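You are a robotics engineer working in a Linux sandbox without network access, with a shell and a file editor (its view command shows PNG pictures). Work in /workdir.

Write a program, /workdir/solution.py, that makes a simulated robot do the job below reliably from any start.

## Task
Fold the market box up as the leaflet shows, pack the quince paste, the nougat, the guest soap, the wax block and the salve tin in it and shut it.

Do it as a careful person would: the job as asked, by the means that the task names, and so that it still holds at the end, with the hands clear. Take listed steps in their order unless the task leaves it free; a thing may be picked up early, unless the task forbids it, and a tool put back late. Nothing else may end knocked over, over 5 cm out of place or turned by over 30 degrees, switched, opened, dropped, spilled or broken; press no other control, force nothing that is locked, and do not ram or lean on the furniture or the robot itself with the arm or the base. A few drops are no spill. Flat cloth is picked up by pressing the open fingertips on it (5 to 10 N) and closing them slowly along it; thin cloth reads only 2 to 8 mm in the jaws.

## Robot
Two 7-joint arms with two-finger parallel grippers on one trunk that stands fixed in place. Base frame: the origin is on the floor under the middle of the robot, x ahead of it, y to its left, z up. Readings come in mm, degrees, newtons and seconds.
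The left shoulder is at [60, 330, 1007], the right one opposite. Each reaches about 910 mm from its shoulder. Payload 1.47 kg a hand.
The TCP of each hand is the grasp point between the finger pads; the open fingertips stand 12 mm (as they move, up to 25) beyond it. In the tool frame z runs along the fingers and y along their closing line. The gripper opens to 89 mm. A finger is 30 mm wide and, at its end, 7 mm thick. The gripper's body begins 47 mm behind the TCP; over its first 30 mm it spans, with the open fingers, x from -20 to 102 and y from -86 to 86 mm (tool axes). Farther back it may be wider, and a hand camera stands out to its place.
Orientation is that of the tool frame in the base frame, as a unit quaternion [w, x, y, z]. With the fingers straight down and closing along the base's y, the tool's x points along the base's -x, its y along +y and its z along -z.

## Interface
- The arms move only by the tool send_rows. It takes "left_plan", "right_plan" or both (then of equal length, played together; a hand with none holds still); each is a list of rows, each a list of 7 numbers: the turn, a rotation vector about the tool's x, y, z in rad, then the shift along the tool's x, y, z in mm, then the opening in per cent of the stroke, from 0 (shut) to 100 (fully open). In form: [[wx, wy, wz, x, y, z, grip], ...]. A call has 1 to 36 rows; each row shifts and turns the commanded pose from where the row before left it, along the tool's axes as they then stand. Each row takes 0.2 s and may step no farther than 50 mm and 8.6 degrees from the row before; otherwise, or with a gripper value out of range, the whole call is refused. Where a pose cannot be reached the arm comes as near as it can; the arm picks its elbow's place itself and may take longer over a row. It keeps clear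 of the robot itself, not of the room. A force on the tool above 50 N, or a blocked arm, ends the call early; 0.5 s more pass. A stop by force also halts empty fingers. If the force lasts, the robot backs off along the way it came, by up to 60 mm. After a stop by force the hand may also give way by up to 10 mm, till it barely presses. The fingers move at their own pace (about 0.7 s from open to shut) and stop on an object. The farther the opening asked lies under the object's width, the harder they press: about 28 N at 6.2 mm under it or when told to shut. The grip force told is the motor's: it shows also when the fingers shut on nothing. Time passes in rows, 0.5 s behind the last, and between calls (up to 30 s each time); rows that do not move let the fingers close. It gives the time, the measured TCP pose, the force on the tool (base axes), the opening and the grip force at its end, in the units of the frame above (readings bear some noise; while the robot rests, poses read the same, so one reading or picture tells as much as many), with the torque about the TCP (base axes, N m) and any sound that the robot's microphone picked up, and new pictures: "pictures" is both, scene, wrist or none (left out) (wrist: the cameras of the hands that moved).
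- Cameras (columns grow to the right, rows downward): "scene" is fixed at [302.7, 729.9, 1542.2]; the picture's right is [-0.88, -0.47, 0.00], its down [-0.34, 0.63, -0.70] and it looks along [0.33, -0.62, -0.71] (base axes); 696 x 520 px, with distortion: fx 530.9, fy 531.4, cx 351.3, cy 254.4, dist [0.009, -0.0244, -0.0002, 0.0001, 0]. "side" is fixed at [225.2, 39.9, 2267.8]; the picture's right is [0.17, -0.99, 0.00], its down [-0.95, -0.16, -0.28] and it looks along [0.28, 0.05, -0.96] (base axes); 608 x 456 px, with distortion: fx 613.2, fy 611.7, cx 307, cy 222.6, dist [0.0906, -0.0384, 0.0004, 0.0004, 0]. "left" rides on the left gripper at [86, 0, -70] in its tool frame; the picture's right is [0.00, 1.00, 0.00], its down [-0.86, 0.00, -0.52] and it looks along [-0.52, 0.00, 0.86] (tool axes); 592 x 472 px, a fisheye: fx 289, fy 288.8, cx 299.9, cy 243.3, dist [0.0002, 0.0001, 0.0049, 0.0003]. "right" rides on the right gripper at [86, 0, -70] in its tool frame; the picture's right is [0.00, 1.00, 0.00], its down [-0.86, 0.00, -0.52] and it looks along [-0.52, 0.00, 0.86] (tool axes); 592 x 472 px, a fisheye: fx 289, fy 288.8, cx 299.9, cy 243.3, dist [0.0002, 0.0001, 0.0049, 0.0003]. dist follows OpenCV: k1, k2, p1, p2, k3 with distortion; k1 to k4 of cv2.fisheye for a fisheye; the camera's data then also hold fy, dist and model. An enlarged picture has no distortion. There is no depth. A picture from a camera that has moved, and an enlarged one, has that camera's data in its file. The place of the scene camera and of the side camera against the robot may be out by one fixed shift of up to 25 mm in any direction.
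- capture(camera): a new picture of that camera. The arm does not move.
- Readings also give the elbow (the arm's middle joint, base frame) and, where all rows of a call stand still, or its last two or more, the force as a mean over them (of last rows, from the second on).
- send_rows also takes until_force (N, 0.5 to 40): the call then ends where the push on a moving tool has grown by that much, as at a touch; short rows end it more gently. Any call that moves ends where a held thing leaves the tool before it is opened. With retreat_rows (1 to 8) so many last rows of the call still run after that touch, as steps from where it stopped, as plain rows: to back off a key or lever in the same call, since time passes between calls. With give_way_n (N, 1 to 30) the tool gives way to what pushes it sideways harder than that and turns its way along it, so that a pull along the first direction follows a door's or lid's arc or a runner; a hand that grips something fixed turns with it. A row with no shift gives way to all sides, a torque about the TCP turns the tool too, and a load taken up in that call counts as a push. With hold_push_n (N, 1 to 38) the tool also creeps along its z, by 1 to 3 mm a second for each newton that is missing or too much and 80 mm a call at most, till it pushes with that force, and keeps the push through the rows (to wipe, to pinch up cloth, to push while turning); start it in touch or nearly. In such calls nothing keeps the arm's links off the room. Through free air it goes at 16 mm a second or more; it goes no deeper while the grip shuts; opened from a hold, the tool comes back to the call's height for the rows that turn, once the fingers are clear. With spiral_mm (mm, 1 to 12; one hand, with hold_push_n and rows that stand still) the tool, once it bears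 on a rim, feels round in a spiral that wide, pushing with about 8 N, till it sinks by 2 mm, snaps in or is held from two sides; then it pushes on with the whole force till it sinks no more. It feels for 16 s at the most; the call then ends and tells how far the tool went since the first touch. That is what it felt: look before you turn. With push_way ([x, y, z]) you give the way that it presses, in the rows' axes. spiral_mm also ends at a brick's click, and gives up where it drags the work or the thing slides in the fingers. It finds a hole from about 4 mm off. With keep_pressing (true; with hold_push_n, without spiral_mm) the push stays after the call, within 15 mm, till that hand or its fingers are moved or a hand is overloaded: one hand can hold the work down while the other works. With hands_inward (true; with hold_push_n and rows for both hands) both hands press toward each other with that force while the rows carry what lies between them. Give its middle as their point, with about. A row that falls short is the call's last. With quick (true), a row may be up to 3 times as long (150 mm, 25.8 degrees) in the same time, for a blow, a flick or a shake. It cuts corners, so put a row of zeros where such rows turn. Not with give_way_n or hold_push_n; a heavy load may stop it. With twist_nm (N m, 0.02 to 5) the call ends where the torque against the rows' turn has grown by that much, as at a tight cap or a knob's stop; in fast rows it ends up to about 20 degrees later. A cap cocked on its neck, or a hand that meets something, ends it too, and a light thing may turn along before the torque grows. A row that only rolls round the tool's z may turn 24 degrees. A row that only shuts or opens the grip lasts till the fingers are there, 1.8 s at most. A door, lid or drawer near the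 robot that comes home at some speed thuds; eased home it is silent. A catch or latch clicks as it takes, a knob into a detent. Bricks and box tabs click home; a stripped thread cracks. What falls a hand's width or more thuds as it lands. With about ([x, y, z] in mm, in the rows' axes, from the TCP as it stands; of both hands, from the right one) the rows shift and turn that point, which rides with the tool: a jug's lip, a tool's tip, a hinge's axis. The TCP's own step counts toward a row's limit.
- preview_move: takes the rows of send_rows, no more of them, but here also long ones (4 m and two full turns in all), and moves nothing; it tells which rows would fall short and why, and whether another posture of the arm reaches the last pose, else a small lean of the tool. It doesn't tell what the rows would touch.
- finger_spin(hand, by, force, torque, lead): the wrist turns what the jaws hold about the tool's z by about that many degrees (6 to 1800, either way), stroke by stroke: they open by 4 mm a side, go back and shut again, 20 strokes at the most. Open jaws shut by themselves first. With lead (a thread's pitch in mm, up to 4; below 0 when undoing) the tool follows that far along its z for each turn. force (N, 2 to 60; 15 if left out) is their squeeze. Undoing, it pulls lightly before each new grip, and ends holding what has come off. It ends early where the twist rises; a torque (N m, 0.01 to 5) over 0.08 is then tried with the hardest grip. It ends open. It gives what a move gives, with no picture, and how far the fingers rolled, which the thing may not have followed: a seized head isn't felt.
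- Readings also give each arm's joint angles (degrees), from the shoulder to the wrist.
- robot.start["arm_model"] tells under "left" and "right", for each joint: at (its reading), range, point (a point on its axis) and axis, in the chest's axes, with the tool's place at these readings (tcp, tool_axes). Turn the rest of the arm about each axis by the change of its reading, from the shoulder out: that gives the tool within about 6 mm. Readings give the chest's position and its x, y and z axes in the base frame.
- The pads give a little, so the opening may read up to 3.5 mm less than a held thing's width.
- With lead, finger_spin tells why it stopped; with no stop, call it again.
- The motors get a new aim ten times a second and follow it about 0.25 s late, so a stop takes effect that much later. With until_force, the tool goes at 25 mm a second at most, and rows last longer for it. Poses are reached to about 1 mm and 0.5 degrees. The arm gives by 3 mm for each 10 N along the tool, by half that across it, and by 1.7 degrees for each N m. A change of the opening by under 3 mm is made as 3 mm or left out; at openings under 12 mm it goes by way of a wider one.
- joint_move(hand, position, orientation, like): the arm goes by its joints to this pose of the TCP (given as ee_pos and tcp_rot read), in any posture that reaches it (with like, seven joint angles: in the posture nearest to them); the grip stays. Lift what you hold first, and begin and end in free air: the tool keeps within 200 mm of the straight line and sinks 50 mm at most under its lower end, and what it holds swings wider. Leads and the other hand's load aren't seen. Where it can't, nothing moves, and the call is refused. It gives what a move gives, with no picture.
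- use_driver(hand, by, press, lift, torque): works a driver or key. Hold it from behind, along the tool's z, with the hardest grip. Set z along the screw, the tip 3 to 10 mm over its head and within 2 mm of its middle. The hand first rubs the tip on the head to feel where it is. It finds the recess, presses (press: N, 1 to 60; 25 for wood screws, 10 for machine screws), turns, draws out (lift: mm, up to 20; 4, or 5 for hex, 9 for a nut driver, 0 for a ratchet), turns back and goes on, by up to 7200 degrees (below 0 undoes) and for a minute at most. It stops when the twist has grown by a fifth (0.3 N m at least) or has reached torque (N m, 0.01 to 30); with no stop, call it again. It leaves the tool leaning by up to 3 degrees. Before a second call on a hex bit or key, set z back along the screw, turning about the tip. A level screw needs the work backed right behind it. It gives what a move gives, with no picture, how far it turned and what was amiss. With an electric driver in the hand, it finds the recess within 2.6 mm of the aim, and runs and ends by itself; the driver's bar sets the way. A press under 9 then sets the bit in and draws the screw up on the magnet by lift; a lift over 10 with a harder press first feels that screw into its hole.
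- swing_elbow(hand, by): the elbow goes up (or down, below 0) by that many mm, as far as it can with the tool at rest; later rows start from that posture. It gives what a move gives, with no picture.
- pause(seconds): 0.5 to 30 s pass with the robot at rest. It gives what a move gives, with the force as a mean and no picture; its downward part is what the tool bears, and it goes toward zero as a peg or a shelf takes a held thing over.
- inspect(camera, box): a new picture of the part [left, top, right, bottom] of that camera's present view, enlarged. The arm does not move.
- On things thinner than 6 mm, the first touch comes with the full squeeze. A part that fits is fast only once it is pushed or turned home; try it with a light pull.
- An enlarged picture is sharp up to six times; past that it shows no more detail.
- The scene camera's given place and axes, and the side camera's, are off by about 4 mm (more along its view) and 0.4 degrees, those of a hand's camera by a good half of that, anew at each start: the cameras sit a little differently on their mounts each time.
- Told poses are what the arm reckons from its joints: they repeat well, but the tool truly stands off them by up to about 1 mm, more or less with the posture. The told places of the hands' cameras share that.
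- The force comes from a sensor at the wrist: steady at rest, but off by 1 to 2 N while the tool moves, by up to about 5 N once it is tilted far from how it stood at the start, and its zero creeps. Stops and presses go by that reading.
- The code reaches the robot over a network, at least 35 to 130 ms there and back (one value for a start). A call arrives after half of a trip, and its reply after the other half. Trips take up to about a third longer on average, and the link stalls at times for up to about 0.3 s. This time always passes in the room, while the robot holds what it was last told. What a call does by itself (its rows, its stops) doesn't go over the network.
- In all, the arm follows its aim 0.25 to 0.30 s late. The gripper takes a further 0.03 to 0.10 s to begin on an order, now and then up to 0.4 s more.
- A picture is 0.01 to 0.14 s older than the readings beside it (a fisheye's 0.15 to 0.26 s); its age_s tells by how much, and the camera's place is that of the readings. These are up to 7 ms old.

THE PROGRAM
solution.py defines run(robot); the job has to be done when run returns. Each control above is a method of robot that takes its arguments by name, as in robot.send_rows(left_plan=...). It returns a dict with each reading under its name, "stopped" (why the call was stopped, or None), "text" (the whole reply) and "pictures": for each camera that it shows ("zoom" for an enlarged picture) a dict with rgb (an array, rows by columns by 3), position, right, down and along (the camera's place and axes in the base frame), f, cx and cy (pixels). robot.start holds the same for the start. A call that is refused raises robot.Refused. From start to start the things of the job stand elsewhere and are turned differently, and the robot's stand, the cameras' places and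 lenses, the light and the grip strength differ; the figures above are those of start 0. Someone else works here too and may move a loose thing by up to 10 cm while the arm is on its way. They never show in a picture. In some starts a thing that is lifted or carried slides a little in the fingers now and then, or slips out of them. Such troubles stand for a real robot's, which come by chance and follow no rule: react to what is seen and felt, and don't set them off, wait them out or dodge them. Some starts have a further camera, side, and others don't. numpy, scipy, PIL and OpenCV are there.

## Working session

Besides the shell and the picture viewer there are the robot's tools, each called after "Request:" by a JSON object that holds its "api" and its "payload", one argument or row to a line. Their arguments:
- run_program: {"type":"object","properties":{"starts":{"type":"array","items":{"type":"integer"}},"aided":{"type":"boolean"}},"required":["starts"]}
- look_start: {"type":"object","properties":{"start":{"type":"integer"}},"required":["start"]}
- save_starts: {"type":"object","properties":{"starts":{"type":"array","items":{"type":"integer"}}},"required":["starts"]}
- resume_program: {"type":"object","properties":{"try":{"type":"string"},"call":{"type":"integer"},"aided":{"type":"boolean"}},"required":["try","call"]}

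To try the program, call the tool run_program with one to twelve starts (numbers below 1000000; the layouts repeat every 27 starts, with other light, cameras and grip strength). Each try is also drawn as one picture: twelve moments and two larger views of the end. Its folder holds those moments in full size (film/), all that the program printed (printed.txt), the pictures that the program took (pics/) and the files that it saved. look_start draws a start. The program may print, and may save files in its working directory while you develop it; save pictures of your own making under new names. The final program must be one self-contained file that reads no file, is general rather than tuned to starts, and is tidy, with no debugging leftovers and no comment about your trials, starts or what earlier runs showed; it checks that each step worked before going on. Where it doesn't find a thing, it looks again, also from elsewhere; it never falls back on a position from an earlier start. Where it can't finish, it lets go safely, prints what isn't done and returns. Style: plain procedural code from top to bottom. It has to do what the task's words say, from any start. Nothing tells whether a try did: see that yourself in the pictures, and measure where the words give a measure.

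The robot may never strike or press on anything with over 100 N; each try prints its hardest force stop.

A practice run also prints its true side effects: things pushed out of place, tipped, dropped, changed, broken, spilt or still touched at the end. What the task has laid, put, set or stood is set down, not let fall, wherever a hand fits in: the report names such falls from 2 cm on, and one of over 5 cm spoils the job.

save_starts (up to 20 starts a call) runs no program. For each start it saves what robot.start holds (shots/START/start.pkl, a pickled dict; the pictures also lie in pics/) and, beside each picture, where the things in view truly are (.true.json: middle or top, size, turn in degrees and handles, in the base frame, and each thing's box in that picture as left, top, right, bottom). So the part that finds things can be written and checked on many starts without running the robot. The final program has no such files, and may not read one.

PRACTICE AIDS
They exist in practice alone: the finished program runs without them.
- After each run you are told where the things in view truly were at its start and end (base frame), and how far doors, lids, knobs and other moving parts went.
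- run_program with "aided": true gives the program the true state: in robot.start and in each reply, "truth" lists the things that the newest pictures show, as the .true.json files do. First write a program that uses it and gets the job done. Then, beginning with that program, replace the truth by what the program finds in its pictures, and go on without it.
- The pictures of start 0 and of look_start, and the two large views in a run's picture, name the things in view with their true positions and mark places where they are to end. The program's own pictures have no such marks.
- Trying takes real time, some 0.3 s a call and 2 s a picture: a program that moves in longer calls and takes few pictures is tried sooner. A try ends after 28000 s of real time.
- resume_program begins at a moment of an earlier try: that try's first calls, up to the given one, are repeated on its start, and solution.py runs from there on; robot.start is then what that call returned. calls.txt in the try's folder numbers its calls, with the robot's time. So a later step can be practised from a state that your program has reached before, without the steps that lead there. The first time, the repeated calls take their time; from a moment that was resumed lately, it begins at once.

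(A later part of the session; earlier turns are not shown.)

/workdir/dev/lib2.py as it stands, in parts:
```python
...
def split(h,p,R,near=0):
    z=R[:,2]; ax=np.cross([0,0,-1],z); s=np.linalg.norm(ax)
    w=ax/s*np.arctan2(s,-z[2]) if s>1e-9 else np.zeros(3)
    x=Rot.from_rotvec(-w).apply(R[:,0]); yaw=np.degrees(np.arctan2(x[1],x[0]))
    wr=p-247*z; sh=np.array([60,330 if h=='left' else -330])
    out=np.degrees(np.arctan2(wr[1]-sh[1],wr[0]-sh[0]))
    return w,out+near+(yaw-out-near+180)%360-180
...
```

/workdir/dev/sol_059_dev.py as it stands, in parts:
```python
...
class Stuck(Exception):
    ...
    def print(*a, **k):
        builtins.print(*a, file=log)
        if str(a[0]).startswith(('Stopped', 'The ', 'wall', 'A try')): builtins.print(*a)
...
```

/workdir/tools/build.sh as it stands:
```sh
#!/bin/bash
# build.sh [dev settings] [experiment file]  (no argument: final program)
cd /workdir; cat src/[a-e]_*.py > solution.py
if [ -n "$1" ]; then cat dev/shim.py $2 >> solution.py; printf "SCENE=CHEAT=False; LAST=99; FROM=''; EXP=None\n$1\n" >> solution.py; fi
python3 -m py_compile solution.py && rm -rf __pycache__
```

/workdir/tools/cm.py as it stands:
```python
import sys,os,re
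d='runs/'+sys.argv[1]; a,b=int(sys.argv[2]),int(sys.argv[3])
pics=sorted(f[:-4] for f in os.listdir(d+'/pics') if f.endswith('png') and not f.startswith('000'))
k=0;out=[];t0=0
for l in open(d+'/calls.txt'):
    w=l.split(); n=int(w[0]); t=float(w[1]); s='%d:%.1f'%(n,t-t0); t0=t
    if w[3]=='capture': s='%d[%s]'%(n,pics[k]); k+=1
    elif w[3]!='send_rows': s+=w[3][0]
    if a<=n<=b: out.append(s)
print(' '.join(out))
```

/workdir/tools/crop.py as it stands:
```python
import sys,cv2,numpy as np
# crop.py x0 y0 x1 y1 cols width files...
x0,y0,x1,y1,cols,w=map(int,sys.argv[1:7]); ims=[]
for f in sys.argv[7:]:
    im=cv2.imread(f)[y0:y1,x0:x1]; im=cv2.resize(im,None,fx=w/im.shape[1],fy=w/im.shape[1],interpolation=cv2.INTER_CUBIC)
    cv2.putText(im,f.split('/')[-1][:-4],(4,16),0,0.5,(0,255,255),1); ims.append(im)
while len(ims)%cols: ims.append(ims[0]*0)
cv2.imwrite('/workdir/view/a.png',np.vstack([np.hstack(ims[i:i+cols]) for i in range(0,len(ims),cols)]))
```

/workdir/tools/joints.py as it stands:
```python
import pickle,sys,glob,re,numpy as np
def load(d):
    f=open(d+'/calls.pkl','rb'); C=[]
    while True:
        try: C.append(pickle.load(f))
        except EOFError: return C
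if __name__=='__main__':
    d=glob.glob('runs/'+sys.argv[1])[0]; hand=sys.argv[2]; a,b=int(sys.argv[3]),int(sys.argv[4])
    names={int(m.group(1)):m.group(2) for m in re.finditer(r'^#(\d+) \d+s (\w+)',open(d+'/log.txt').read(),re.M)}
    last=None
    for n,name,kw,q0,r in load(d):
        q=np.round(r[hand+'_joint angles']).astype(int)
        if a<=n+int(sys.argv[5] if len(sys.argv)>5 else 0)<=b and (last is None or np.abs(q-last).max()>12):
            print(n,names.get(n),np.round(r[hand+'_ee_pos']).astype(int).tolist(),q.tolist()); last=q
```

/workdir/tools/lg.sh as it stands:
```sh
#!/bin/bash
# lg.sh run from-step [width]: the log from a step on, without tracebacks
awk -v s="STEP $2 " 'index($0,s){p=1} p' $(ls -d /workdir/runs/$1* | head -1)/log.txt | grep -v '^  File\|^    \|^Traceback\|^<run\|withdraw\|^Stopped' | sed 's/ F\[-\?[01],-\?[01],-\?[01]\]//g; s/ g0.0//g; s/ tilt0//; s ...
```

View /workdir/view/a.png

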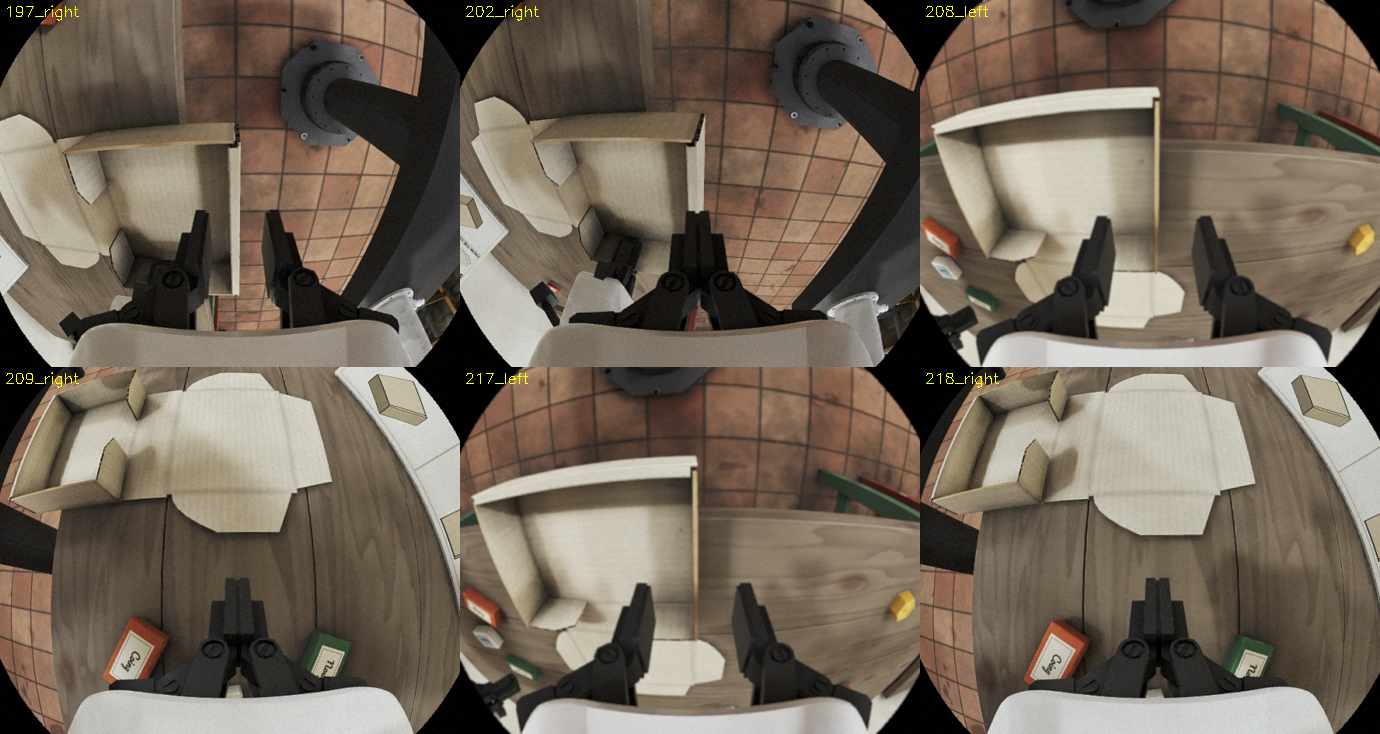

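```bash
cd /workdir && tools/build.sh "SCENE=False; LAST=7" && P=runs/076_start199/pics; python3 tools/crop.py 0 0 592 472 3 420 $P/161_right.png $P/178_right.png $P/184_left.png $P/185_right.png $P/205_right.png $P/211_right.png
```

```text
(no output)
```

View /workdir/view/a.png

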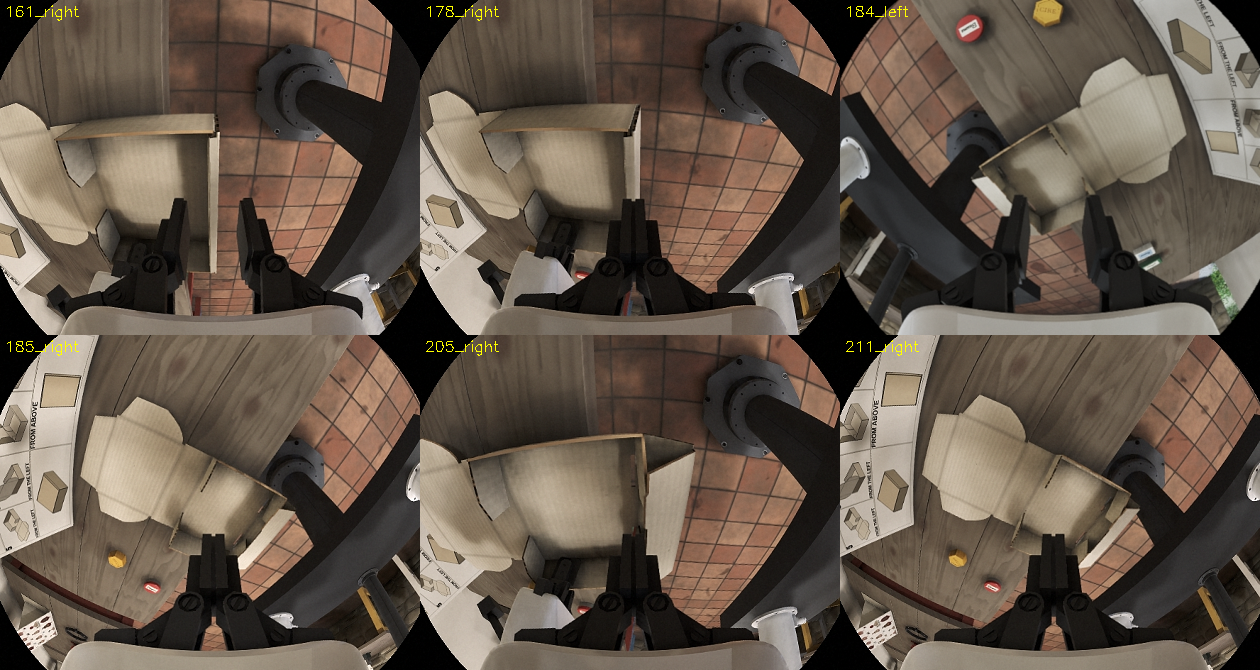

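Request:
{"api": "run_program", "payload": {
  "starts": [195,199,192,201],
  "aided": true
}}

```text
start 195: the program ran to its end; ended at 361 s after 212 calls; force stops 1, the hardest at 50 N; side effects: none; picture: runs/077_start195/film.png
truly, at the start (base frame, mm): market box middle [656.0, 75.0, 741.0], turned 27.0 degrees; quince paste middle [580.0, -202.0, 750.0], turned -120.0 degrees; market box inside top [656.0, 76.0, 742.0], turned 27.0 degrees; nougat middle [747.0, -216.0, 750.0], turned -113.0 degrees; guest soap middle [660.0, -256.0, 750.0], turned -81.0 degrees; wax block middle [583.0, 445.0, 750.0], turned -109.0 degrees; salve tin middle [841.0, 452.0, 750.0], turned -138.0 degrees; market box left lid wing middle [479.0, 199.0, 741.0], turned to 0.0 degrees (shut 90.0, open 0.0); market box left back ear middle [514.0, 109.0, 741.0], turned to 0.0 degrees (shut 90.0, open 0.0); market box left front ear middle [601.0, -62.0, 741.0], turned to -0.0 degrees (shut 90.0, open 0.0); market box lid middle [571.0, 242.0, 741.0], turned to 0.0 degrees (shut 90.0, open 0.0); market box lid flap middle [531.0, 319.0, 741.0], turned to 0.0 degrees (shut 90.0, open 0.0); market box back wall middle [613.0, 160.0, 741.0], turned to -0.0 degrees (shut 90.0, open 0.0); market box left side middle [557.0, 24.0, 741.0], turned to -0.0 degrees (shut 90.0, open 0.0); market box inner wall middle [726.0, -60.0, 741.0], turned to -0.0 degrees (shut 90.0, open 0.0); market box right lid wing middle [660.0, 291.0, 741.0], turned to 0.0 degrees (shut 90.0, open 0.0)
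truly, at the end (base frame, mm): market box middle [481.0, 52.0, 772.0], turned -93.0 degrees; quince paste middle [580.0, -202.0, 750.0], turned -120.0 degrees; market box inside top [483.0, 52.0, 773.0], turned -93.0 degrees; nougat middle [747.0, -216.0, 750.0], turned -113.0 degrees; guest soap middle [660.0, -256.0, 750.0], turned -81.0 degrees; wax block middle [583.0, 445.0, 750.0], turned -109.0 degrees; salve tin middle [841.0, 452.0, 750.0], turned -138.0 degrees; market box left front ear middle [434.0, 111.0, 825.0], turned to 89.6 degrees (shut 90.0, open 0.0); market box left side middle [497.0, 137.0, 795.0], turned to 90.3 degrees (shut 90.0, open 0.0); market box wall top middle [442.0, 54.0, 848.0], turned to 83.7 degrees (shut 90.0, open 0.0); market box front wall middle [429.0, 55.0, 826.0], turned to 89.5 degrees (shut 90.0, open 0.0); market box inner wall middle [435.0, 54.0, 824.0], turned to 95.4 degrees (shut 90.0, open 0.0); market box left back ear middle [555.0, 107.0, 765.0], turned to 91.7 degrees (shut 90.0, open 0.0); market box right side middle [488.0, -35.0, 795.0], turned to 88.9 degrees (shut 90.0, open 0.0); market box right front ear middle [429.0, -3.0, 825.0], turned to 89.6 degrees (shut 90.0, open 0.0); market box left lid wing middle [670.0, 144.0, 741.0], turned to 0.6 degrees (shut 90.0, open 0.0)
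truly, parts that move: market box left lid wing turns from 90 (shut) to 0 (open) degrees: 0 at the start, -0.1 to 7.6 on the way, 0.6 at the end; market box left back ear turns from 90 (shut) to 0 (open) degrees: 0 at the start, -6.4 to 169 on the way, 91.7 at the end; market box left front ear turns from 90 (shut) to 0 (open) degrees: -0 at the start, -6.4 to 171.6 on the way, 89.6 at the end; market box lid turns from 90 (shut) to 0 (open) degrees: 0 at the start, -0.6 to 4.2 on the way, -0.1 at the end; market box lid flap turns from 90 (shut) to 0 (open) degrees: 0 at the start, 0 to 92.7 on the way, 44.3 at the end; market box back wall turns from 90 (shut) to 0 (open) degrees: -0 at the start, -1.8 to 90.5 on the way, 26.1 at the end; market box left side turns from 90 (shut) to 0 (open) degrees: -0 at the start, -4.2 to 139.5 on the way, 90.3 at the end; market box inner wall turns from 90 (shut) to 0 (open) degrees: -0 at the start, -0.2 to 108.2 on the way, 95.4 at the end
A try was broken off: stopped in row 5 (left hand): the force on the tool passed its limit at 50 N (the readings are from after the stop); the commanded pose is now the measured one.
A try was broken off: the box is not to be seen.
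A try was broken off: the box is not to be seen.
Stopped: a wing of the lid does not stay in. Not done: folding the lid's wings, setting the box back on the table, packing the goods, shutting the box.
wall 1204 sim 361

start 199: the program ran to its end; ended at 402 s after 236 calls; force stops 0; side effects: none; picture: runs/077_start199/film.png
truly, at the start (base frame, mm): market box middle [639.0, -112.0, 741.0], turned -3.0 degrees; quince paste middle [496.0, -286.0, 750.0], turned -117.0 degrees; market box inside top [640.0, -110.0, 742.0], turned -3.0 degrees; nougat middle [603.0, -422.0, 750.0], turned 12.0 degrees; guest soap middle [598.0, -340.0, 750.0], turned -175.0 degrees; wax block middle [639.0, 272.0, 750.0], turned -41.0 degrees; salve tin middle [524.0, 319.0, 750.0], turned 171.0 degrees; market box left lid wing middle [550.0, 85.0, 741.0], turned to 0.0 degrees (shut 90.0, open 0.0); market box left back ear middle [534.0, -10.0, 741.0], turned to 0.0 degrees (shut 90.0, open 0.0); market box lid flap middle [656.0, 162.0, 741.0], turned to 0.0 degrees (shut 90.0, open 0.0); market box lid middle [651.0, 75.0, 741.0], turned to 0.0 degrees (shut 90.0, open 0.0); market box left front ear middle [522.0, -202.0, 741.0], turned to -0.0 degrees (shut 90.0, open 0.0); market box inner wall middle [630.0, -263.0, 741.0], turned to -0.0 degrees (shut 90.0, open 0.0); market box back wall middle [645.0, -16.0, 741.0], turned to -0.0 degrees (shut 90.0, open 0.0); market box left side middle [528.0, -105.0, 741.0], turned to -0.0 degrees (shut 90.0, open 0.0); market box wall top middle [632.0, -236.0, 741.0], turned to -0.0 degrees (shut 90.0, open 0.0)
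truly, at the end (base frame, mm): market box middle [474.0, -15.0, 741.0], turned -90.0 degrees; quince paste middle [526.0, -500.0, 750.0], turned 155.0 degrees; market box inside top [475.0, -15.0, 742.0], turned -90.0 degrees; nougat middle [603.0, -422.0, 750.0], turned 12.0 degrees; guest soap middle [598.0, -340.0, 750.0], turned -175.0 degrees; wax block middle [639.0, 272.0, 750.0], turned -41.0 degrees; salve tin middle [524.0, 319.0, 750.0], turned 171.0 degrees; market box right side middle [474.0, -101.0, 767.0], turned to 88.9 degrees (shut 90.0, open 0.0); market box right front ear middle [406.0, -72.0, 767.0], turned to 89.6 degrees (shut 90.0, open 0.0); market box left side middle [474.0, 72.0, 767.0], turned to 89.8 degrees (shut 90.0, open 0.0); market box right lid wing middle [635.0, -96.0, 823.0], turned to 92.6 degrees (shut 90.0, open 0.0); market box right back ear middle [543.0, -74.0, 767.0], turned to 86.7 degrees (shut 90.0, open 0.0); market box left front ear middle [406.0, 42.0, 766.0], turned to 89.6 degrees (shut 90.0, open 0.0); market box left lid wing middle [635.0, 67.0, 823.0], turned to 92.8 degrees (shut 90.0, open 0.0); market box wall top middle [406.0, -15.0, 792.0], turned to 83.9 degrees (shut 90.0, open 0.0); market box left back ear middle [542.0, 44.0, 766.0], turned to 88.1 degrees (shut 90.0, open 0.0)
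truly, parts that move: market box left lid wing turns from 90 (shut) to 0 (open) degrees: 0 at the start, -0.1 to 172 on the way, 92.8 at the end; market box left back ear turns from 90 (shut) to 0 (open) degrees: 0 at the start, -4.7 to 172 on the way, 88.1 at the end; market box lid flap turns from 90 (shut) to 0 (open) degrees: 0 at the start, 0 to 95.3 on the way, 46.8 at the end; market box lid turns from 90 (shut) to 0 (open) degrees: 0 at the start, -0.6 to 4.5 on the way, -0.5 at the end; market box left front ear turns from 90 (shut) to 0 (open) degrees: -0 at the start, -4.7 to 169.5 on the way, 89.6 at the end; market box inner wall turns from 90 (shut) to 0 (open) degrees: -0 at the start, -0 to 107.2 on the way, 95.2 at the end; market box back wall turns from 90 (shut) to 0 (open) degrees: -0 at the start, -1.8 to 90.5 on the way, 33.3 at the end; market box left side turns from 90 (shut) to 0 (open) degrees: -0 at the start, -0 to 138.6 on the way, 89.8 at the end
The box is folded, packed and shut.
wall 1319 sim 402

start 192: the program ran to its end; ended at 368 s after 217 calls; force stops 0; side effects: none; picture: runs/077_start192/film.png
truly, at the start (base frame, mm): market box middle [601.0, 20.0, 741.0], turned 21.0 degrees; quince paste middle [695.0, -334.0, 750.0], turned -152.0 degrees; market box inside top [600.0, 22.0, 742.0], turned 21.0 degrees; nougat middle [876.0, -128.0, 750.0], turned 141.0 degrees; guest soap middle [528.0, -212.0, 750.0], turned 110.0 degrees; wax block middle [602.0, 415.0, 750.0], turned 79.0 degrees; salve tin middle [563.0, 552.0, 750.0], turned -7.0 degrees; market box left front ear middle [531.0, -110.0, 741.0], turned to -0.0 degrees (shut 90.0, open 0.0); market box left side middle [496.0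, -19.0, 741.0], turned to 0.0 degrees (shut 90.0, open 0.0); market box left lid wing middle [437.0, 162.0, 741.0], turned to 0.0 degrees (shut 90.0, open 0.0); market box lid flap middle [502.0, 277.0, 741.0], turned to 0.0 degrees (shut 90.0, open 0.0); market box front wall middle [635.0, -69.0, 741.0], turned to -0.0 degrees (shut 90.0, open 0.0); market box wall top middle [645.0, -95.0, 741.0], turned to -0.0 degrees (shut 90.0, open 0.0); market box inner wall middle [655.0, -121.0, 741.0], turned to -0.0 degrees (shut 90.0, open 0.0); market box lid middle [533.0, 196.0, 741.0], turned to -0.0 degrees (shut 90.0, open 0.0); market box left back ear middle [462.0, 70.0, 741.0], turned to 0.0 degrees (shut 90.0, open 0.0)
truly, at the end (base frame, mm): market box middle [473.0, 48.0, 741.0], turned -88.0 degrees; quince paste middle [695.0, -334.0, 750.0], turned -152.0 degrees; market box inside top [474.0, 48.0, 742.0], turned -88.0 degrees; nougat middle [876.0, -128.0, 750.0], turned 141.0 degrees; guest soap middle [528.0, -212.0, 750.0], turned 110.0 degrees; wax block middle [602.0, 415.0, 750.0], turned 79.0 degrees; salve tin middle [563.0, 552.0, 750.0], turned -7.0 degrees; market box left side middle [469.0, 134.0, 767.0], turned to 90.1 degrees (shut 90.0, open 0.0); market box left front ear middle [402.0, 102.0, 766.0], turned to 89.6 degrees (shut 90.0, open 0.0); market box left lid wing middle [633.0, 136.0, 819.0], turned to 92.5 degrees (shut 90.0, open 0.0); market box left back ear middle [538.0, 109.0, 766.0], turned to 90.5 degrees (shut 90.0, open 0.0); market box wall top middle [405.0, 45.0, 792.0], turned to 83.6 degrees (shut 90.0, open 0.0); market box inner wall middle [408.0, 45.0, 768.0], turned to 95.5 degrees (shut 90.0, open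 0.0); market box front wall middle [402.0, 45.0, 767.0], turned to 89.5 degrees (shut 90.0, open 0.0); market box right side middle [476.0, -39.0, 767.0], turned to 88.9 degrees (shut 90.0, open 0.0); market box back wall middle [565.0, 52.0, 754.0], turned to 31.0 degrees (shut 90.0, open 0.0)
truly, parts that move: market box left front ear turns from 90 (shut) to 0 (open) degrees: -0 at the start, -3.7 to 167.9 on the way, 89.6 at the end; market box left side turns from 90 (shut) to 0 (open) degrees: 0 at the start, -0.1 to 138 on the way, 90.1 at the end; market box left lid wing turns from 90 (shut) to 0 (open) degrees: 0 at the start, -0.1 to 172 on the way, 92.5 at the end; market box lid flap turns from 90 (shut) to 0 (open) degrees: 0 at the start, 0 to 93.8 on the way, 44.8 at the end; market box front wall turns from 90 (shut) to 0 (open) degrees: -0 at the start, -0.7 to 90.8 on the way, 89.5 at the end; market box wall top turns from 90 (shut) to 0 (open) degrees: -0 at the start, -0.3 to 99.9 on the way, 83.6 at the end; market box inner wall turns from 90 (shut) to 0 (open) degrees: -0 at the start, -0.2 to 108 on the way, 95.5 at the end; market box lid turns from 90 (shut) to 0 (open) degrees: -0 at the start, -0.6 to 4 on the way, -0.6 at the end
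The box is folded, packed and shut.
wall 1248 sim 368

start 201: the program ran to its end; ended at 419 s after 239 calls; force stops 0; side effects: none; picture: runs/077_start201/film.png
truly, at the start (base frame, mm): market box middle [653.0, 74.0, 741.0], turned 31.0 degrees; quince paste middle [563.0, -210.0, 750.0], turned 101.0 degrees; market box inside top [652.0, 75.0, 742.0], turned 31.0 degrees; nougat middle [693.0, -190.0, 750.0], turned 17.0 degrees; guest soap middle [697.0, -341.0, 750.0], turned 135.0 degrees; wax block middle [899.0, 391.0, 750.0], turned 7.0 degrees; salve tin middle [586.0, 478.0, 750.0], turned 147.0 degrees; market box left front ear middle [607.0, -67.0, 741.0], turned to -0.0 degrees (shut 90.0, open 0.0); market box left side middle [557.0, 16.0, 741.0], turned to 0.0 degrees (shut 90.0, open 0.0); market box left lid wing middle [467.0, 185.0, 741.0], turned to 0.0 degrees (shut 90.0, open 0.0); market box left back ear middle [508.0, 98.0, 741.0], turned to 0.0 degrees (shut 90.0, open 0.0); market box lid middle [556.0, 234.0, 741.0], turned to -0.0 degrees (shut 90.0, open 0.0); market box lid flap middle [511.0, 309.0, 741.0], turned to 0.0 degrees (shut 90.0, open 0.0); market box front wall middle [702.0, -9.0, 741.0], turned to -0.0 degrees (shut 90.0, open 0.0); market box back wall middle [603.0, 156.0, 741.0], turned to -0.0 degrees (shut 90.0, open 0.0); market box wall top middle [717.0, -33.0, 741.0], turned to -0.0 degrees (shut 90.0, open 0.0)
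truly, at the end (base frame, mm): market box middle [518.0, 10.0, 741.0], turned -88.0 degrees; quince paste middle [584.0, -236.0, 750.0], turned 103.0 degrees; market box inside top [519.0, 10.0, 742.0], turned -88.0 degrees; nougat middle [694.0, -223.0, 750.0], turned 13.0 degrees; guest soap middle [697.0, -341.0, 750.0], turned 135.0 degrees; wax block middle [899.0, 391.0, 750.0], turned 7.0 degrees; salve tin middle [586.0, 478.0, 750.0], turned 147.0 degrees; market box left side middle [515.0, 96.0, 767.0], turned to 89.9 degrees (shut 90.0, open 0.0); market box left front ear middle [448.0, 65.0, 766.0], turned to 89.6 degrees (shut 90.0, open 0.0); market box right side middle [520.0, -77.0, 767.0], turned to 88.9 degrees (shut 90.0, open 0.0); market box right front ear middle [451.0, -49.0, 767.0], turned to 89.6 degrees (shut 90.0, open 0.0); market box left back ear middle [585.0, 71.0, 766.0], turned to 86.7 degrees (shut 90.0, open 0.0); market box left lid wing middle [680.0, 96.0, 818.0], turned to 93.5 degrees (shut 90.0, open 0.0); market box wall top middle [450.0, 8.0, 792.0], turned to 83.3 degrees (shut 90.0, open 0.0); market box right back ear middle [588.0, -47.0, 767.0], turned to 86.8 degrees (shut 90.0, open 0.0); market box inner wall middle [453.0, 8.0, 768.0], turned to 95.9 degrees (shut 90.0, open 0.0)
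truly, parts that move: market box left front ear turns from 90 (shut) to 0 (open) degrees: -0 at the start, -5.5 to 169.5 on the way, 89.6 at the end; market box left side turns from 90 (shut) to 0 (open) degrees: 0 at the start, -7.6 to 138.1 on the way, 89.9 at the end; market box left lid wing turns from 90 (shut) to 0 (open) degrees: 0 at the start, -0.2 to 172 on the way, 93.5 at the end; market box left back ear turns from 90 (shut) to 0 (open) degrees: 0 at the start, -3.9 to 169.5 on the way, 86.7 at the end; market box lid turns from 90 (shut) to 0 (open) degrees: -0 at the start, -0.8 to 4.1 on the way, -0.7 at the end; market box lid flap turns from 90 (shut) to 0 (open) degrees: 0 at the start, 0 to 90.7 on the way, 43.4 at the end; market box front wall turns from 90 (shut) to 0 (open) degrees: -0 at the start, -0.8 to 90.9 on the way, 89.5 at the end; market box back wall turns from 90 (shut) to 0 (open) degrees: -0 at the start, -1.8 to 90.5 on the way, 30.7 at the end
The box is folded, packed and shut.
wall 1352 sim 419
```

```bash
cd /workdir && tools/lg.sh 077_start195 4 190 | grep -v "^#.*\(fly_high\|unwind\|let_go\)" | tail -n +12 | head -62
```

```text
#142 236s front_over R[52,-55,16] F[-1,0,4] g29.6 
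#143 238s front_over R[49,-65,12] F[2,1,-1] g16.0 
#144 239s squeeze_front R[49,-68,14] F[2,0,0] g8.0 
#145 240s squeeze_front R[49,-68,12] F[3,-1,2] g8.0 
#146 242s squeeze_front R[48,-68,11] g13.1 
#147 244s squeeze_front R[48,-68,90] g30.1 
   fit @front_over L20 0.78 [482.2, 41.9, -89.6] z740.1 moved [0.6, 0.6, 0.0] err(1.1,-0.8,-0.6) inner=101/95 rim=78/85
#149 246s tabs_home R[39,-68,81] 
#150 247s tabs_home R[30,-68,61] 
#151 249s tabs_home R[29,-67,54] F[1,-1,3] heard: click, click | row 5 (right hand): touch
#152 250s tabs_home R[50,-76,89] 
   fit @tabs_home L21 0.87 [482.0, 41.6, -89.6] z740.1 moved [-0.2, -0.4, -0.1] err(1.4,-1.0,-0.6) 
==== STEP 5 fold_back after call 153  wall 874
#156 256s hold_tray L[-86,-1,79] g44.8 R[180,190,70] 
   fit @hold_tray L22 0.60 [482.4, 43.0, -89.6] z740.1 moved [0.3, 1.5, 0.1] err(-0.0,-0.6,-0.6) 
#159 259s pinch_wall L[-86,0,24] g32.0 
#160 260s pinch_wall L[-87,0,24] g2.4 
#161 262s back_up L[-86,-6,28] g2.4 
#162 263s back_up R[129,196,11] 
#163 264s back_up L[-87,0,24] F[-1,0,3] g2.4 
#164 267s back_up R[109,68,116] F[8,2,0] 
#165 269s back_up R[115,188,25] 
#166 270s back_up R[159,187,55] 
   fit @bent L23 0.64 [482.2, 42.6, -89.1] z740.1 moved [-0.2, -0.4, 0.5] err(0.4,-0.8,0.9) tilt1 
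   scan L23 back 32 true 32.2
   fit @back_up L23 0.69 [482.9, 42.3, -89.3] z740.1 moved [0.8, -0.3, -0.2] err(0.7,-0.1,0.7) tilt1 
==== STEP 6 fold_flap after call 169  wall 963
#170 278s slide_tray L[-87,0,24] F[-1,2,4] g2.4 
#171 282s flap_in R[149,245,112] g50.4 
#173 285s flap_in R[54,232,127] F[0,2,0] g4.8 
#174 288s flap_in R[54,198,130] F[1,3,1] g5.1 J7=-169 
#175 291s flap_in R[149,229,120] F[0,2,0] g40.0 
#176 293s flap_in R[170,189,151] 
#177 294s slide_tray L[-86,2,24] F[0,2,3] g2.4 
   fit @bent L24 0.78 [471.6, 41.5, -89.3] z740.1 moved [-0.8, -0.8, -0.0] err(0.5,-1.4,0.7) tilt1 
   scan L24 flap 40 true 92.7 OLD
==== STEP 7 fold_wings after call 181  wall 1052
#182 306s wing_in L[-22,124,126] g54.1 R[160,195,45] 
#183 308s wing_in R[109,195,11] 
#184 310s wing_in L[-20,187,15] F[0,-1,12] g55.2 
#185 311s press_down L[-20,188,11] F[-1,-3,18] g55.7 
#186 313s press_down L[-20,188,11] F[-1,-4,22] g55.2 
#187 314s wing_in L[-21,190,10] F[-2,0,5] g53.1  | row 5 (left hand): the force on the tool passed its limit at 50 N (the readings are from after the stop)
A try was broken off: row 5 (left hand): the force on the tool passed its limit at 50 N (the readings are from after the stop); the commanded pose is now the measured one.
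   fit @overview L25 0.28 [474.8, 44.9, -90.5] z740.1 moved [3.2, 3.4, -1.2] err(7.4,-5.8,2.5) tilt26 
   fit @overview L25 0.32 [477.2, 46.5, -91.5] z740.1 moved [5.6, 5.0, -2.2] err(5.6,-3.5,1.5) tilt26 
   fit search_box L25 0.30 [494.4, 52.0, -94.8] z740.1 moved [-13.2, -1.5, 0.5] err(-0.7,13.4,-1.8) tilt26 
   fit @overview L26 0.33 [474.4, 46.1, -90.5] z740.1 moved [2.8, 4.6, -1.2] err(6.2,-6.3,2.5) tilt26 
   fit @overview L26 0.31 [479.4, 47.6, -90.9] z740.1 moved [7.9, 6.1, -1.6] err(4.5,-1.3,2.1) tilt26 
   fit search_box L26 0.31 [479.3, 47.5, -91.4] z740.1 moved [1.7, -0.0, 0.9] err(4.6,-1.4,1.6) tilt26 
A try was broken off: the box is not to be seen.
   fit @overview L27 0.27 [474.0, 44.7, -90.4] z740.1 moved [2.4, 3.2, -1.0] err(7.6,-6.6,2.6) tilt26 
   fit @overview L27 0.30 [477.1, 45.9, -91.4] z740.1 moved [5.6, 4.4, -2.1] err(6.3,-3.5,1.6) tilt26 
   fit search_box L27 0.30 [502.0, 50.9, -94.5] z740.1 moved [-11.6, 3.4, -2.2] err(0.0,21.1,-1.5) tilt26 
   fit @overview L28 0.33 [474.2, 46.3, -90.7] z740.1 moved [2.7, 4.8, -1.3] err(6.0,-6.5,2.3) tilt26 
   fit @overview L28 0.31 [480.6, 47.8, -90.3] z740.1 moved [9.0, 6.3, -1.0] err(4.2,-0.2,2.7) tilt26 
   fit search_box L28 0.31 [480.0, 47.7, -91.0] z740.1 moved [2.4, 0.2, 1.3] err(4.3,-0.8,2.0) tilt26 
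A try was broken off: the box is not to be seen.
#209 354s put_down L[-101,81,312] g66.9 
#211 359s put_down R[100,79,307] g14.1 
wall 1204 sim 361
```

```bash
cd /workdir && for r in 199 192 201; do echo == $r; tools/lg.sh 077_start$r 7 150 | grep "wing_in\|press_down" | cut -d' ' -f1,3- | sed 's/wing_in //; s/ g5[0-9.]*//' | tr '\n' ';'; echo; done; grep -h "fit @hold_tray\|fit @tabs_home\|fit @front_over" runs/07[7]*/log.txt runs/06[6-9]*/log.txt runs/07[0-2]*/log.txt | awk '{print $2,$4}' | sort | awk '{a[$1]=a[$1]" "$2} END{for(k in a) print k,a[k]}'
```

```text
== 199
#200 L[-21,124,126] R[161,195,46] ;#201 R[109,196,12] ;#202 L[-21,187,15] F[0,-3,11] ;#203 press_down L[-21,188,10] F[-1,-6,17] ;#204 press_down L[-21,188,9] F[-1,-6,20] ;#205 L[-21,189,7] F[-4,-9,29] ;#206 R[103,193,21] F[2,1,-2] ;#207 R[45,194,10] F[0,-1,2] ;#208 R[46,196,8] F[1,-1,4] row 5 (right hand): touch;#209 R[119,194,88] ;#210 L[-168,149,138] ;#215 L[-161,195,47] R[21,124,127] ;#217 L[-110,196,11] ;#218 R[20,187,17] F[1,-3,12] ;#219 press_down R[20,187,11] F[0,-4,17] ;#220 press_down R[20,188,11] F[2,-5,21] ;#221 R[20,188,7] F[3,-7,29] ;#222 L[-103,193,22] F[-2,0,-1] ;#223 L[-46,195,10] ;#224 L[-45,195,8] F[-2,-2,4] row 4 (left hand): touch;#225 L[-121,195,87] ;#226 R[170,148,138] ;
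== 192
#181 L[-22,124,126] R[161,196,45] ;#182 R[107,195,12] ;#183 L[-20,187,16] F[0,-3,13] ;#184 press_down L[-20,188,10] F[0,-4,16] ;#185 press_down L[-20,189,10] F[-1,-6,21] ;#186 L[-20,190,7] F[-3,-8,30] ;#187 R[104,194,23] F[2,1,-1] ;#188 R[45,195,11] F[1,0,2] ;#189 R[45,195,8] F[1,-2,4] row 5 (right hand): touch;#190 R[121,194,88] ;#191 L[-169,149,138] ;#197 L[-162,197,50] F[0,1,2] R[22,123,126] ;#199 L[-111,195,12] ;#200 R[21,187,16] F[2,-4,12] ;#201 press_down R[20,187,9] F[1,-3,14] ;#202 press_down R[20,188,8] F[2,-6,19] ;#203 R[20,188,7] F[4,-8,30] ;#204 L[-104,193,22] F[-3,0,-2] ;#205 L[-45,195,11] F[-1,0,2] ;#206 L[-45,195,7] F[0,-2,4] row 5 (left hand): touch;#207 L[-119,195,89] ;#208 R[169,149,138] ;
== 201
#203 L[-22,124,124] R[161,195,46] ;#204 R[110,195,12] ;#205 L[-21,187,17] F[0,-3,12] ;#206 press_down L[-20,188,11] F[0,-3,15] ;#207 press_down L[-20,188,10] F[-1,-5,20] ;#208 L[-20,189,8] F[-3,-8,28] ;#209 R[104,194,23] F[4,0,-3] ;#210 R[44,195,11] ;#211 R[45,196,8] F[2,-2,3] row 5 (right hand): touch;#212 R[120,195,88] ;#213 L[-169,149,137] ;#219 L[-160,194,44] R[23,124,126] ;#220 L[-110,196,13] ;#221 R[21,187,17] F[2,-3,11] ;#222 press_down R[20,188,10] F[1,-3,14] ;#223 press_down R[20,188,10] F[4,-6,20] ;#224 R[20,189,7] F[5,-8,27] ;#225 L[-104,193,22] F[-2,0,-2] ;#226 L[-45,195,10] ;#227 L[-45,195,8] F[0,-2,4] row 4 (left hand): touch;#228 L[-119,194,89] ;#229 R[170,149,138] ;
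@hold_tray  0.60 0.62 0.65 0.69 0.71
@front_over  0.78 0.80 0.80 0.81
@tabs_home  0.82 0.83 0.87 0.89
```

```bash
cd /workdir && python3 tools/cm.py 076_start192 183 232; echo; python3 tools/cm.py 076_start201 196 250; echo; python3 - <<'E'
import sys; sys.path.insert(0,'tools')
from joints import load
import numpy as np
for k,name,kw,q0,r in load('runs/077_start195'):
    if 184<=k<=187:
        print(k,{a:b for a,b in kw.items() if 'plan' not in a}, np.round(kw['left_plan'][-1],2).tolist(), len(kw['left_plan']), r['left_ee_pos'], r['left_force'], r['left_ft_torque'], np.round(r['left_joint angles']).tolist())
        print('   ', ' | '.join(l for l in r['text'].split('\n') if not l.startswith(('left_','right_','t:','chest')))[:420])
E
```

```text
183[215_right] 184:1.6 185:1.0 186:4.7 187:1.7 188:2.2 189:1.1 190:1.0 191:1.5 192:2.2 193:2.9 194:1.6 195:3.6 196:2.5 197:4.2 198:2.3 199:1.2j 200[234_left] 201[235_right] 202:4.1 203:1.2p 204:1.7 205:2.2 206:1.1 207:1.0 208:1.9 209:1.1 210:1.7 211:3.3 212[247_left] 213[248_right] 214:5.0 215:1.8 216:2.1 217:1.2 218:0.9 219:1.6 220:2.3 221:3.0 222:1.5 223:2.8 224:1.9 225:5.0 226:1.6 227:1.6j 228[265_left] 229[266_right] 230:3.5 231[268_right] 232:2.1

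196:3.0 197:3.5 198:1.9 199:1.2 200:3.1 201[234_right] 202:1.8 203:1.0 204:5.4 205:1.1 206:1.2 207:0.8 208:3.4 209:1.0j 210[244_left] 211[245_right] 212:3.6 213:1.3p 214:1.1 215:2.2 216:1.2 217:1.0 218:1.6 219:2.5 220:3.0 221:1.5 222:3.6 223:2.6 224:4.3 225:2.4 226:1.1j 227[263_left] 228[264_right] 229:5.4 230:1.9 231:2.2 232:1.2 233:1.5 234:1.7 235:2.4 236:3.0 237:1.5 238:3.8 239:2.6 240:4.2 241:2.4 242:1.1j 243[281_left] 244[282_right] 245:3.6 246[284_right] 247:1.7 248:1.2 249:1.9 250:1.0

184 {} [0.0, 0.0, 0.0, 6.85, 0.98, 15.38, 60.81] 8 [658.6, 73.1, 775.8] [-0.6, 0.0, 12.2] [0.03, 0.47, -0.02] [20.0, 45.0, -3.0, 88.0, 37.0, 46.0, 82.0]
    left joints allow a turn about the tool's z of: [310.0, -100.0]
185 {'hold_push_n': 22, 'keep_pressing': True, 'push_way': [0.4130820022575844, 0.0007092411120101227, 0.9106935578930543]} [0.0, 0.0, 0.0, 0.0, 0.0, 0.0, 60.81] 3 [659.1, 72.9, 771.4] [-3.0, 0.6, 18.5] [0.12, 0.54, 0.04] [20.0, 45.0, -3.0, 88.0, 37.0, 45.0, 82.0]
    left joints allow a turn about the tool's z of: [300.0, -100.0]
186 {'hold_push_n': 22, 'keep_pressing': True, 'push_way': [0.4130820022575844, 0.0007092411120101227, 0.9106935578930543]} [0.0, 0.0, 0.0, 0.0, 0.0, 0.0, 60.81] 2 [659.1, 73.0, 771.4] [-4.1, 0.9, 22.1] [0.15, 0.52, 0.01] [20.0, 45.0, -3.0, 88.0, 37.0, 45.0, 82.0]
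    left joints allow a turn about the tool's z of: [300.0, -100.0]
187 {} [0.0, 0.0, 0.0, 0.74, -0.0, 1.64, 60.81] 5 [661.1, 74.5, 770.6] [-0.5, 1.9, 5.0] [0.12, 0.15, -0.04] [20.0, 45.0, -3.0, 88.0, 37.0, 45.0, 82.0]
    left joints allow a turn about the tool's z of: [300.0, -100.0] | stops so far: 1, the hardest at 50 N | stopped in row 5 (left hand): the force on the tool passed its limit at 50 N (the readings are from after the stop); the commanded pose is now the measured one
```

```bash
cd /workdir && python3 tools/cm.py 076_start201 60 196 | sed 's/_right\]/R]/g; s/_left\]/L]/g'; grep "STEP" runs/077_start201/log.txt | cut -c1-60; grep "press_down\|hold_base" runs/077_start201/log.txt | head -8 | cut -c1-90
```

```text
60[073R] 61:2.7 62:0.9 63:1.2p 64[077L] 65[079R] 66:1.2 67:1.6 68:1.7 69:7.9 70:6.0 71:1.4 72[088L] 73[089R] 74:2.8 75:1.3p 76:1.0 77[094L] 78[095R] 79:2.0 80:1.5 81:1.6 82:2.7 83:1.3 84[102L] 85[103R] 86:4.6 87:1.0 88:1.3p 89[108L] 90[109R] 91:1.4 92:1.6 93:1.6 94:7.8 95:1.5 96:1.3 97[117L] 98[118R] 99:3.8 100[120L] 101[121R] 102:3.0 103[124L] 104[125R] 105:5.3 106:1.1 107:1.2 108:1.0 109:2.2 110:5.5 111:1.8 112[135L] 113:3.0 114:1.2p 115:1.0 116:1.3 117:1.0 118:2.0 119:5.5 120:1.8 121[145R] 122:2.2 123:2.0 124:1.2 125:1.0 126:2.0 127:1.7 128:2.0 129:1.6 130[155L] 131:1.2 132:1.8 133:2.4 134:2.1 135:1.6 136[162L] 137:1.9 138:2.0 139:1.2 140:1.2 141:1.1 142:1.8 143:1.6 144:2.0 145:2.4 146[173R] 147:1.2 148:1.8 149:2.4 150:2.1 151:1.6 152[180R] 153:1.6 154:2.1j 155:2.0 156:2.2 157:3.0 158:1.1 159:2.1 160:1.2 161:1.9 162:1.4 163:1.0 164:2.3 165:0.8 166:2.2 167:1.8 168:1.0 169:1.2 170:1.6 171[201R] 172:1.6 173:1.0 174:1.9 175:0.8 176[207R] 177:1.7 178:1.0 179:4.2 180[211L] 181[212R] 182:1.7 183:1.3 184:1.4 185:1.6 186:1.2 187:2.2 188:2.6 189:1.8 190:3.3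 191:1.3j 192[224R] 193:2.0 194:4.8 195:2.0 196:3.0
==== STEP 0 survey after call 0  wall 0
==== STEP 1 bring_blank after call 8  wall 34
==== STEP 2 fold_sides after call 102  wall 524
==== STEP 3 fold_ears after call 119  wall 642
==== STEP 4 fold_front after call 151  wall 827
==== STEP 5 fold_back after call 174  wall 972
==== STEP 6 fold_flap after call 191  wall 1069
==== STEP 7 fold_wings after call 202  wall 1155
#103 174s hold_base L[-160,-1,150] F[0,0,0] g0.0 R[26,25,79] F[0,0,0] g0.0 
#104 175s hold_base R[25,25,9] F[1,0,0] g0.0 
#105 176s press_down R[24,27,5] F[4,-6,18] g0.0 
#106 177s press_down R[24,27,5] F[3,-4,20] g0.0 
#111 190s hold_base L[-24,25,79] F[0,0,0] g0.0 R[161,-3,138] F[0,0,0] g0.0 
#113 192s hold_base L[-25,25,8] F[0,0,0] g0.0 
#114 193s press_down L[-24,26,6] F[-4,-7,19] g0.0 
#115 194s press_down L[-24,27,6] F[-1,-4,18] g0.0 
```

```bash
cd /workdir && python3 - <<'E'
import sys,re; sys.path.insert(0,'tools')
from joints import load
import numpy as np
for k,name,kw,q0,r in load('runs/077_start201'):
    if 84<=k<=96 and name=='send_rows':
        print(k,len(kw.get('left_plan',kw.get('right_plan'))), 'L',np.round(r['left_ee_pos']).astype(int).tolist(), np.round(r['left_force']).astype(int).tolist(),'R',np.round(r['right_ee_pos']).astype(int).tolist(), np.round(r['right_force']).astype(int).tolist(), np.round(r['right_joint angles']).astype(int).tolist(), np.round(r['right_elbow']).astype(int).tolist())
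E
grep "edge\|see_blank" runs/077_start201/log.txt | cut -c1-110 | tail -8;  P=runs/076_start201/pics; python3 tools/crop.py 0 0 592 472 3 420 $P/108_left.png $P/109_right.png $P/118_right.png
```

```text
84 14 L [538, 166, 885] [0, 0, 0] R [708, -46, 885] [0, 0, 0] [17, 60, 20, 40, -19, 81, -99] [321, -231, 1109]
85 2 L [538, 166, 795] [0, 0, 0] R [706, -44, 794] [0, 0, 0] [16, 63, 19, 51, -21, 68, -96] [328, -236, 1098]
89 1 L [539, 166, 771] [0, 0, 0] R [709, -46, 772] [0, 0, 0] [16, 65, 18, 50, -21, 67, -96] [331, -235, 1084]
90 5 L [539, 166, 764] [0, 0, 0] R [708, -46, 772] [0, 0, 0] [16, 65, 18, 50, -21, 66, -96] [331, -235, 1086]
91 5 L [539, 166, 764] [0, 0, 0] R [709, -46, 765] [0, -1, 1] [16, 66, 18, 50, -21, 66, -96] [332, -235, 1082]
92 36 L [665, 137, 764] [3, 0, 4] R [667, -109, 766] [2, 0, 6] [10, 49, 14, 81, -13, 52, -63] [308, -274, 1162]
93 4 L [653, 137, 765] [3, 0, 5] R [656, -109, 766] [3, 0, 6] [10, 47, 14, 84, -13, 50, -62] [302, -276, 1171]
94 3 L [654, 142, 832] [0, 0, 0] R [656, -112, 833] [0, 0, 0] [9, 41, 15, 82, -12, 59, -64] [286, -281, 1194]
   fit see_blank L10 0.96 [619.5, 101.9, -7.2] z740.2 moved [2.0, -1.7, 0.0] err(-0.5,-0.1,-0.2) tilt0 
   fit see_blank L11 0.97 [610.4, 159.4, -21.3] z740.0 moved [-11.7, -9.6, 0.9] err(-0.7,0.2,-0.3) tilt0 
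   fit see_blank L12 1.00 [610.3, 160.0, -21.4] z740.0 moved [-0.1, 0.5, -0.1] err(-1.0,0.6,-0.4) tilt0 
   fit see_blank L13 0.99 [522.4, -21.1, -50.6] z739.9 moved [9.1, 15.3, 2.7] err(-1.1,0.1,-0.6) tilt0 
   fit see_blank L14 1.00 [522.5, -21.4, -50.6] z739.9 moved [0.1, -0.3, 0.0] err(-0.8,0.0,-0.6) tilt0 
   fit see_blank L15 0.99 [515.9, -26.3, -51.2] z740.0 moved [2.5, 7.1, 2.0] err(-0.6,0.3,-0.2) tilt0 
   fit see_blank L16 1.00 [516.8, -26.8, -51.1] z740.0 moved [0.9, -0.5, 0.1] err(0.3,0.7,-0.1) tilt0 
   fit see_blank L17 1.00 [522.8, 5.2, -88.4] z739.9 moved [1.9, -8.3, 1.3] err(0.8,0.7,-0.4) tilt0 
```

View /workdir/view/a.png

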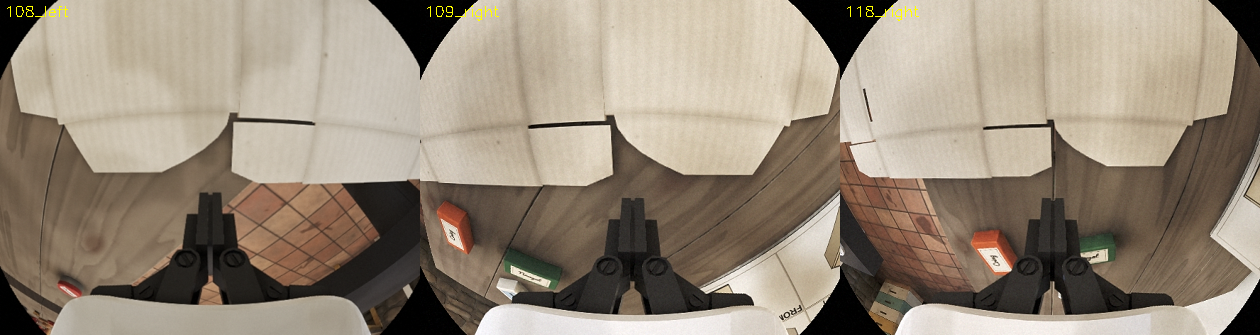

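```bash
cd /workdir && P=runs/076_start201/pics; python3 tools/crop.py 0 0 592 472 3 440 $P/234_right.png $P/245_right.png $P/244_left.png; python3 - <<'E'
import json
for n in ('234_right','245_right'):
    d=json.load(open(f'/workdir/runs/076_start201/pics/{n}.json')); print(n,d.get('position'))
E
ls runs/076_start201/film
```

```text
234_right [643.0, -162.0, 1085.5]
245_right [643.1, -161.3, 1085.9]
00_0s.png
01_33s.png
02_56s.png
03_93s.png
04_124s.png
05_164s.png
06_204s.png
07_255s.png
08_318s.png
09_414s.png
10_512s.png
11_606s.png
```

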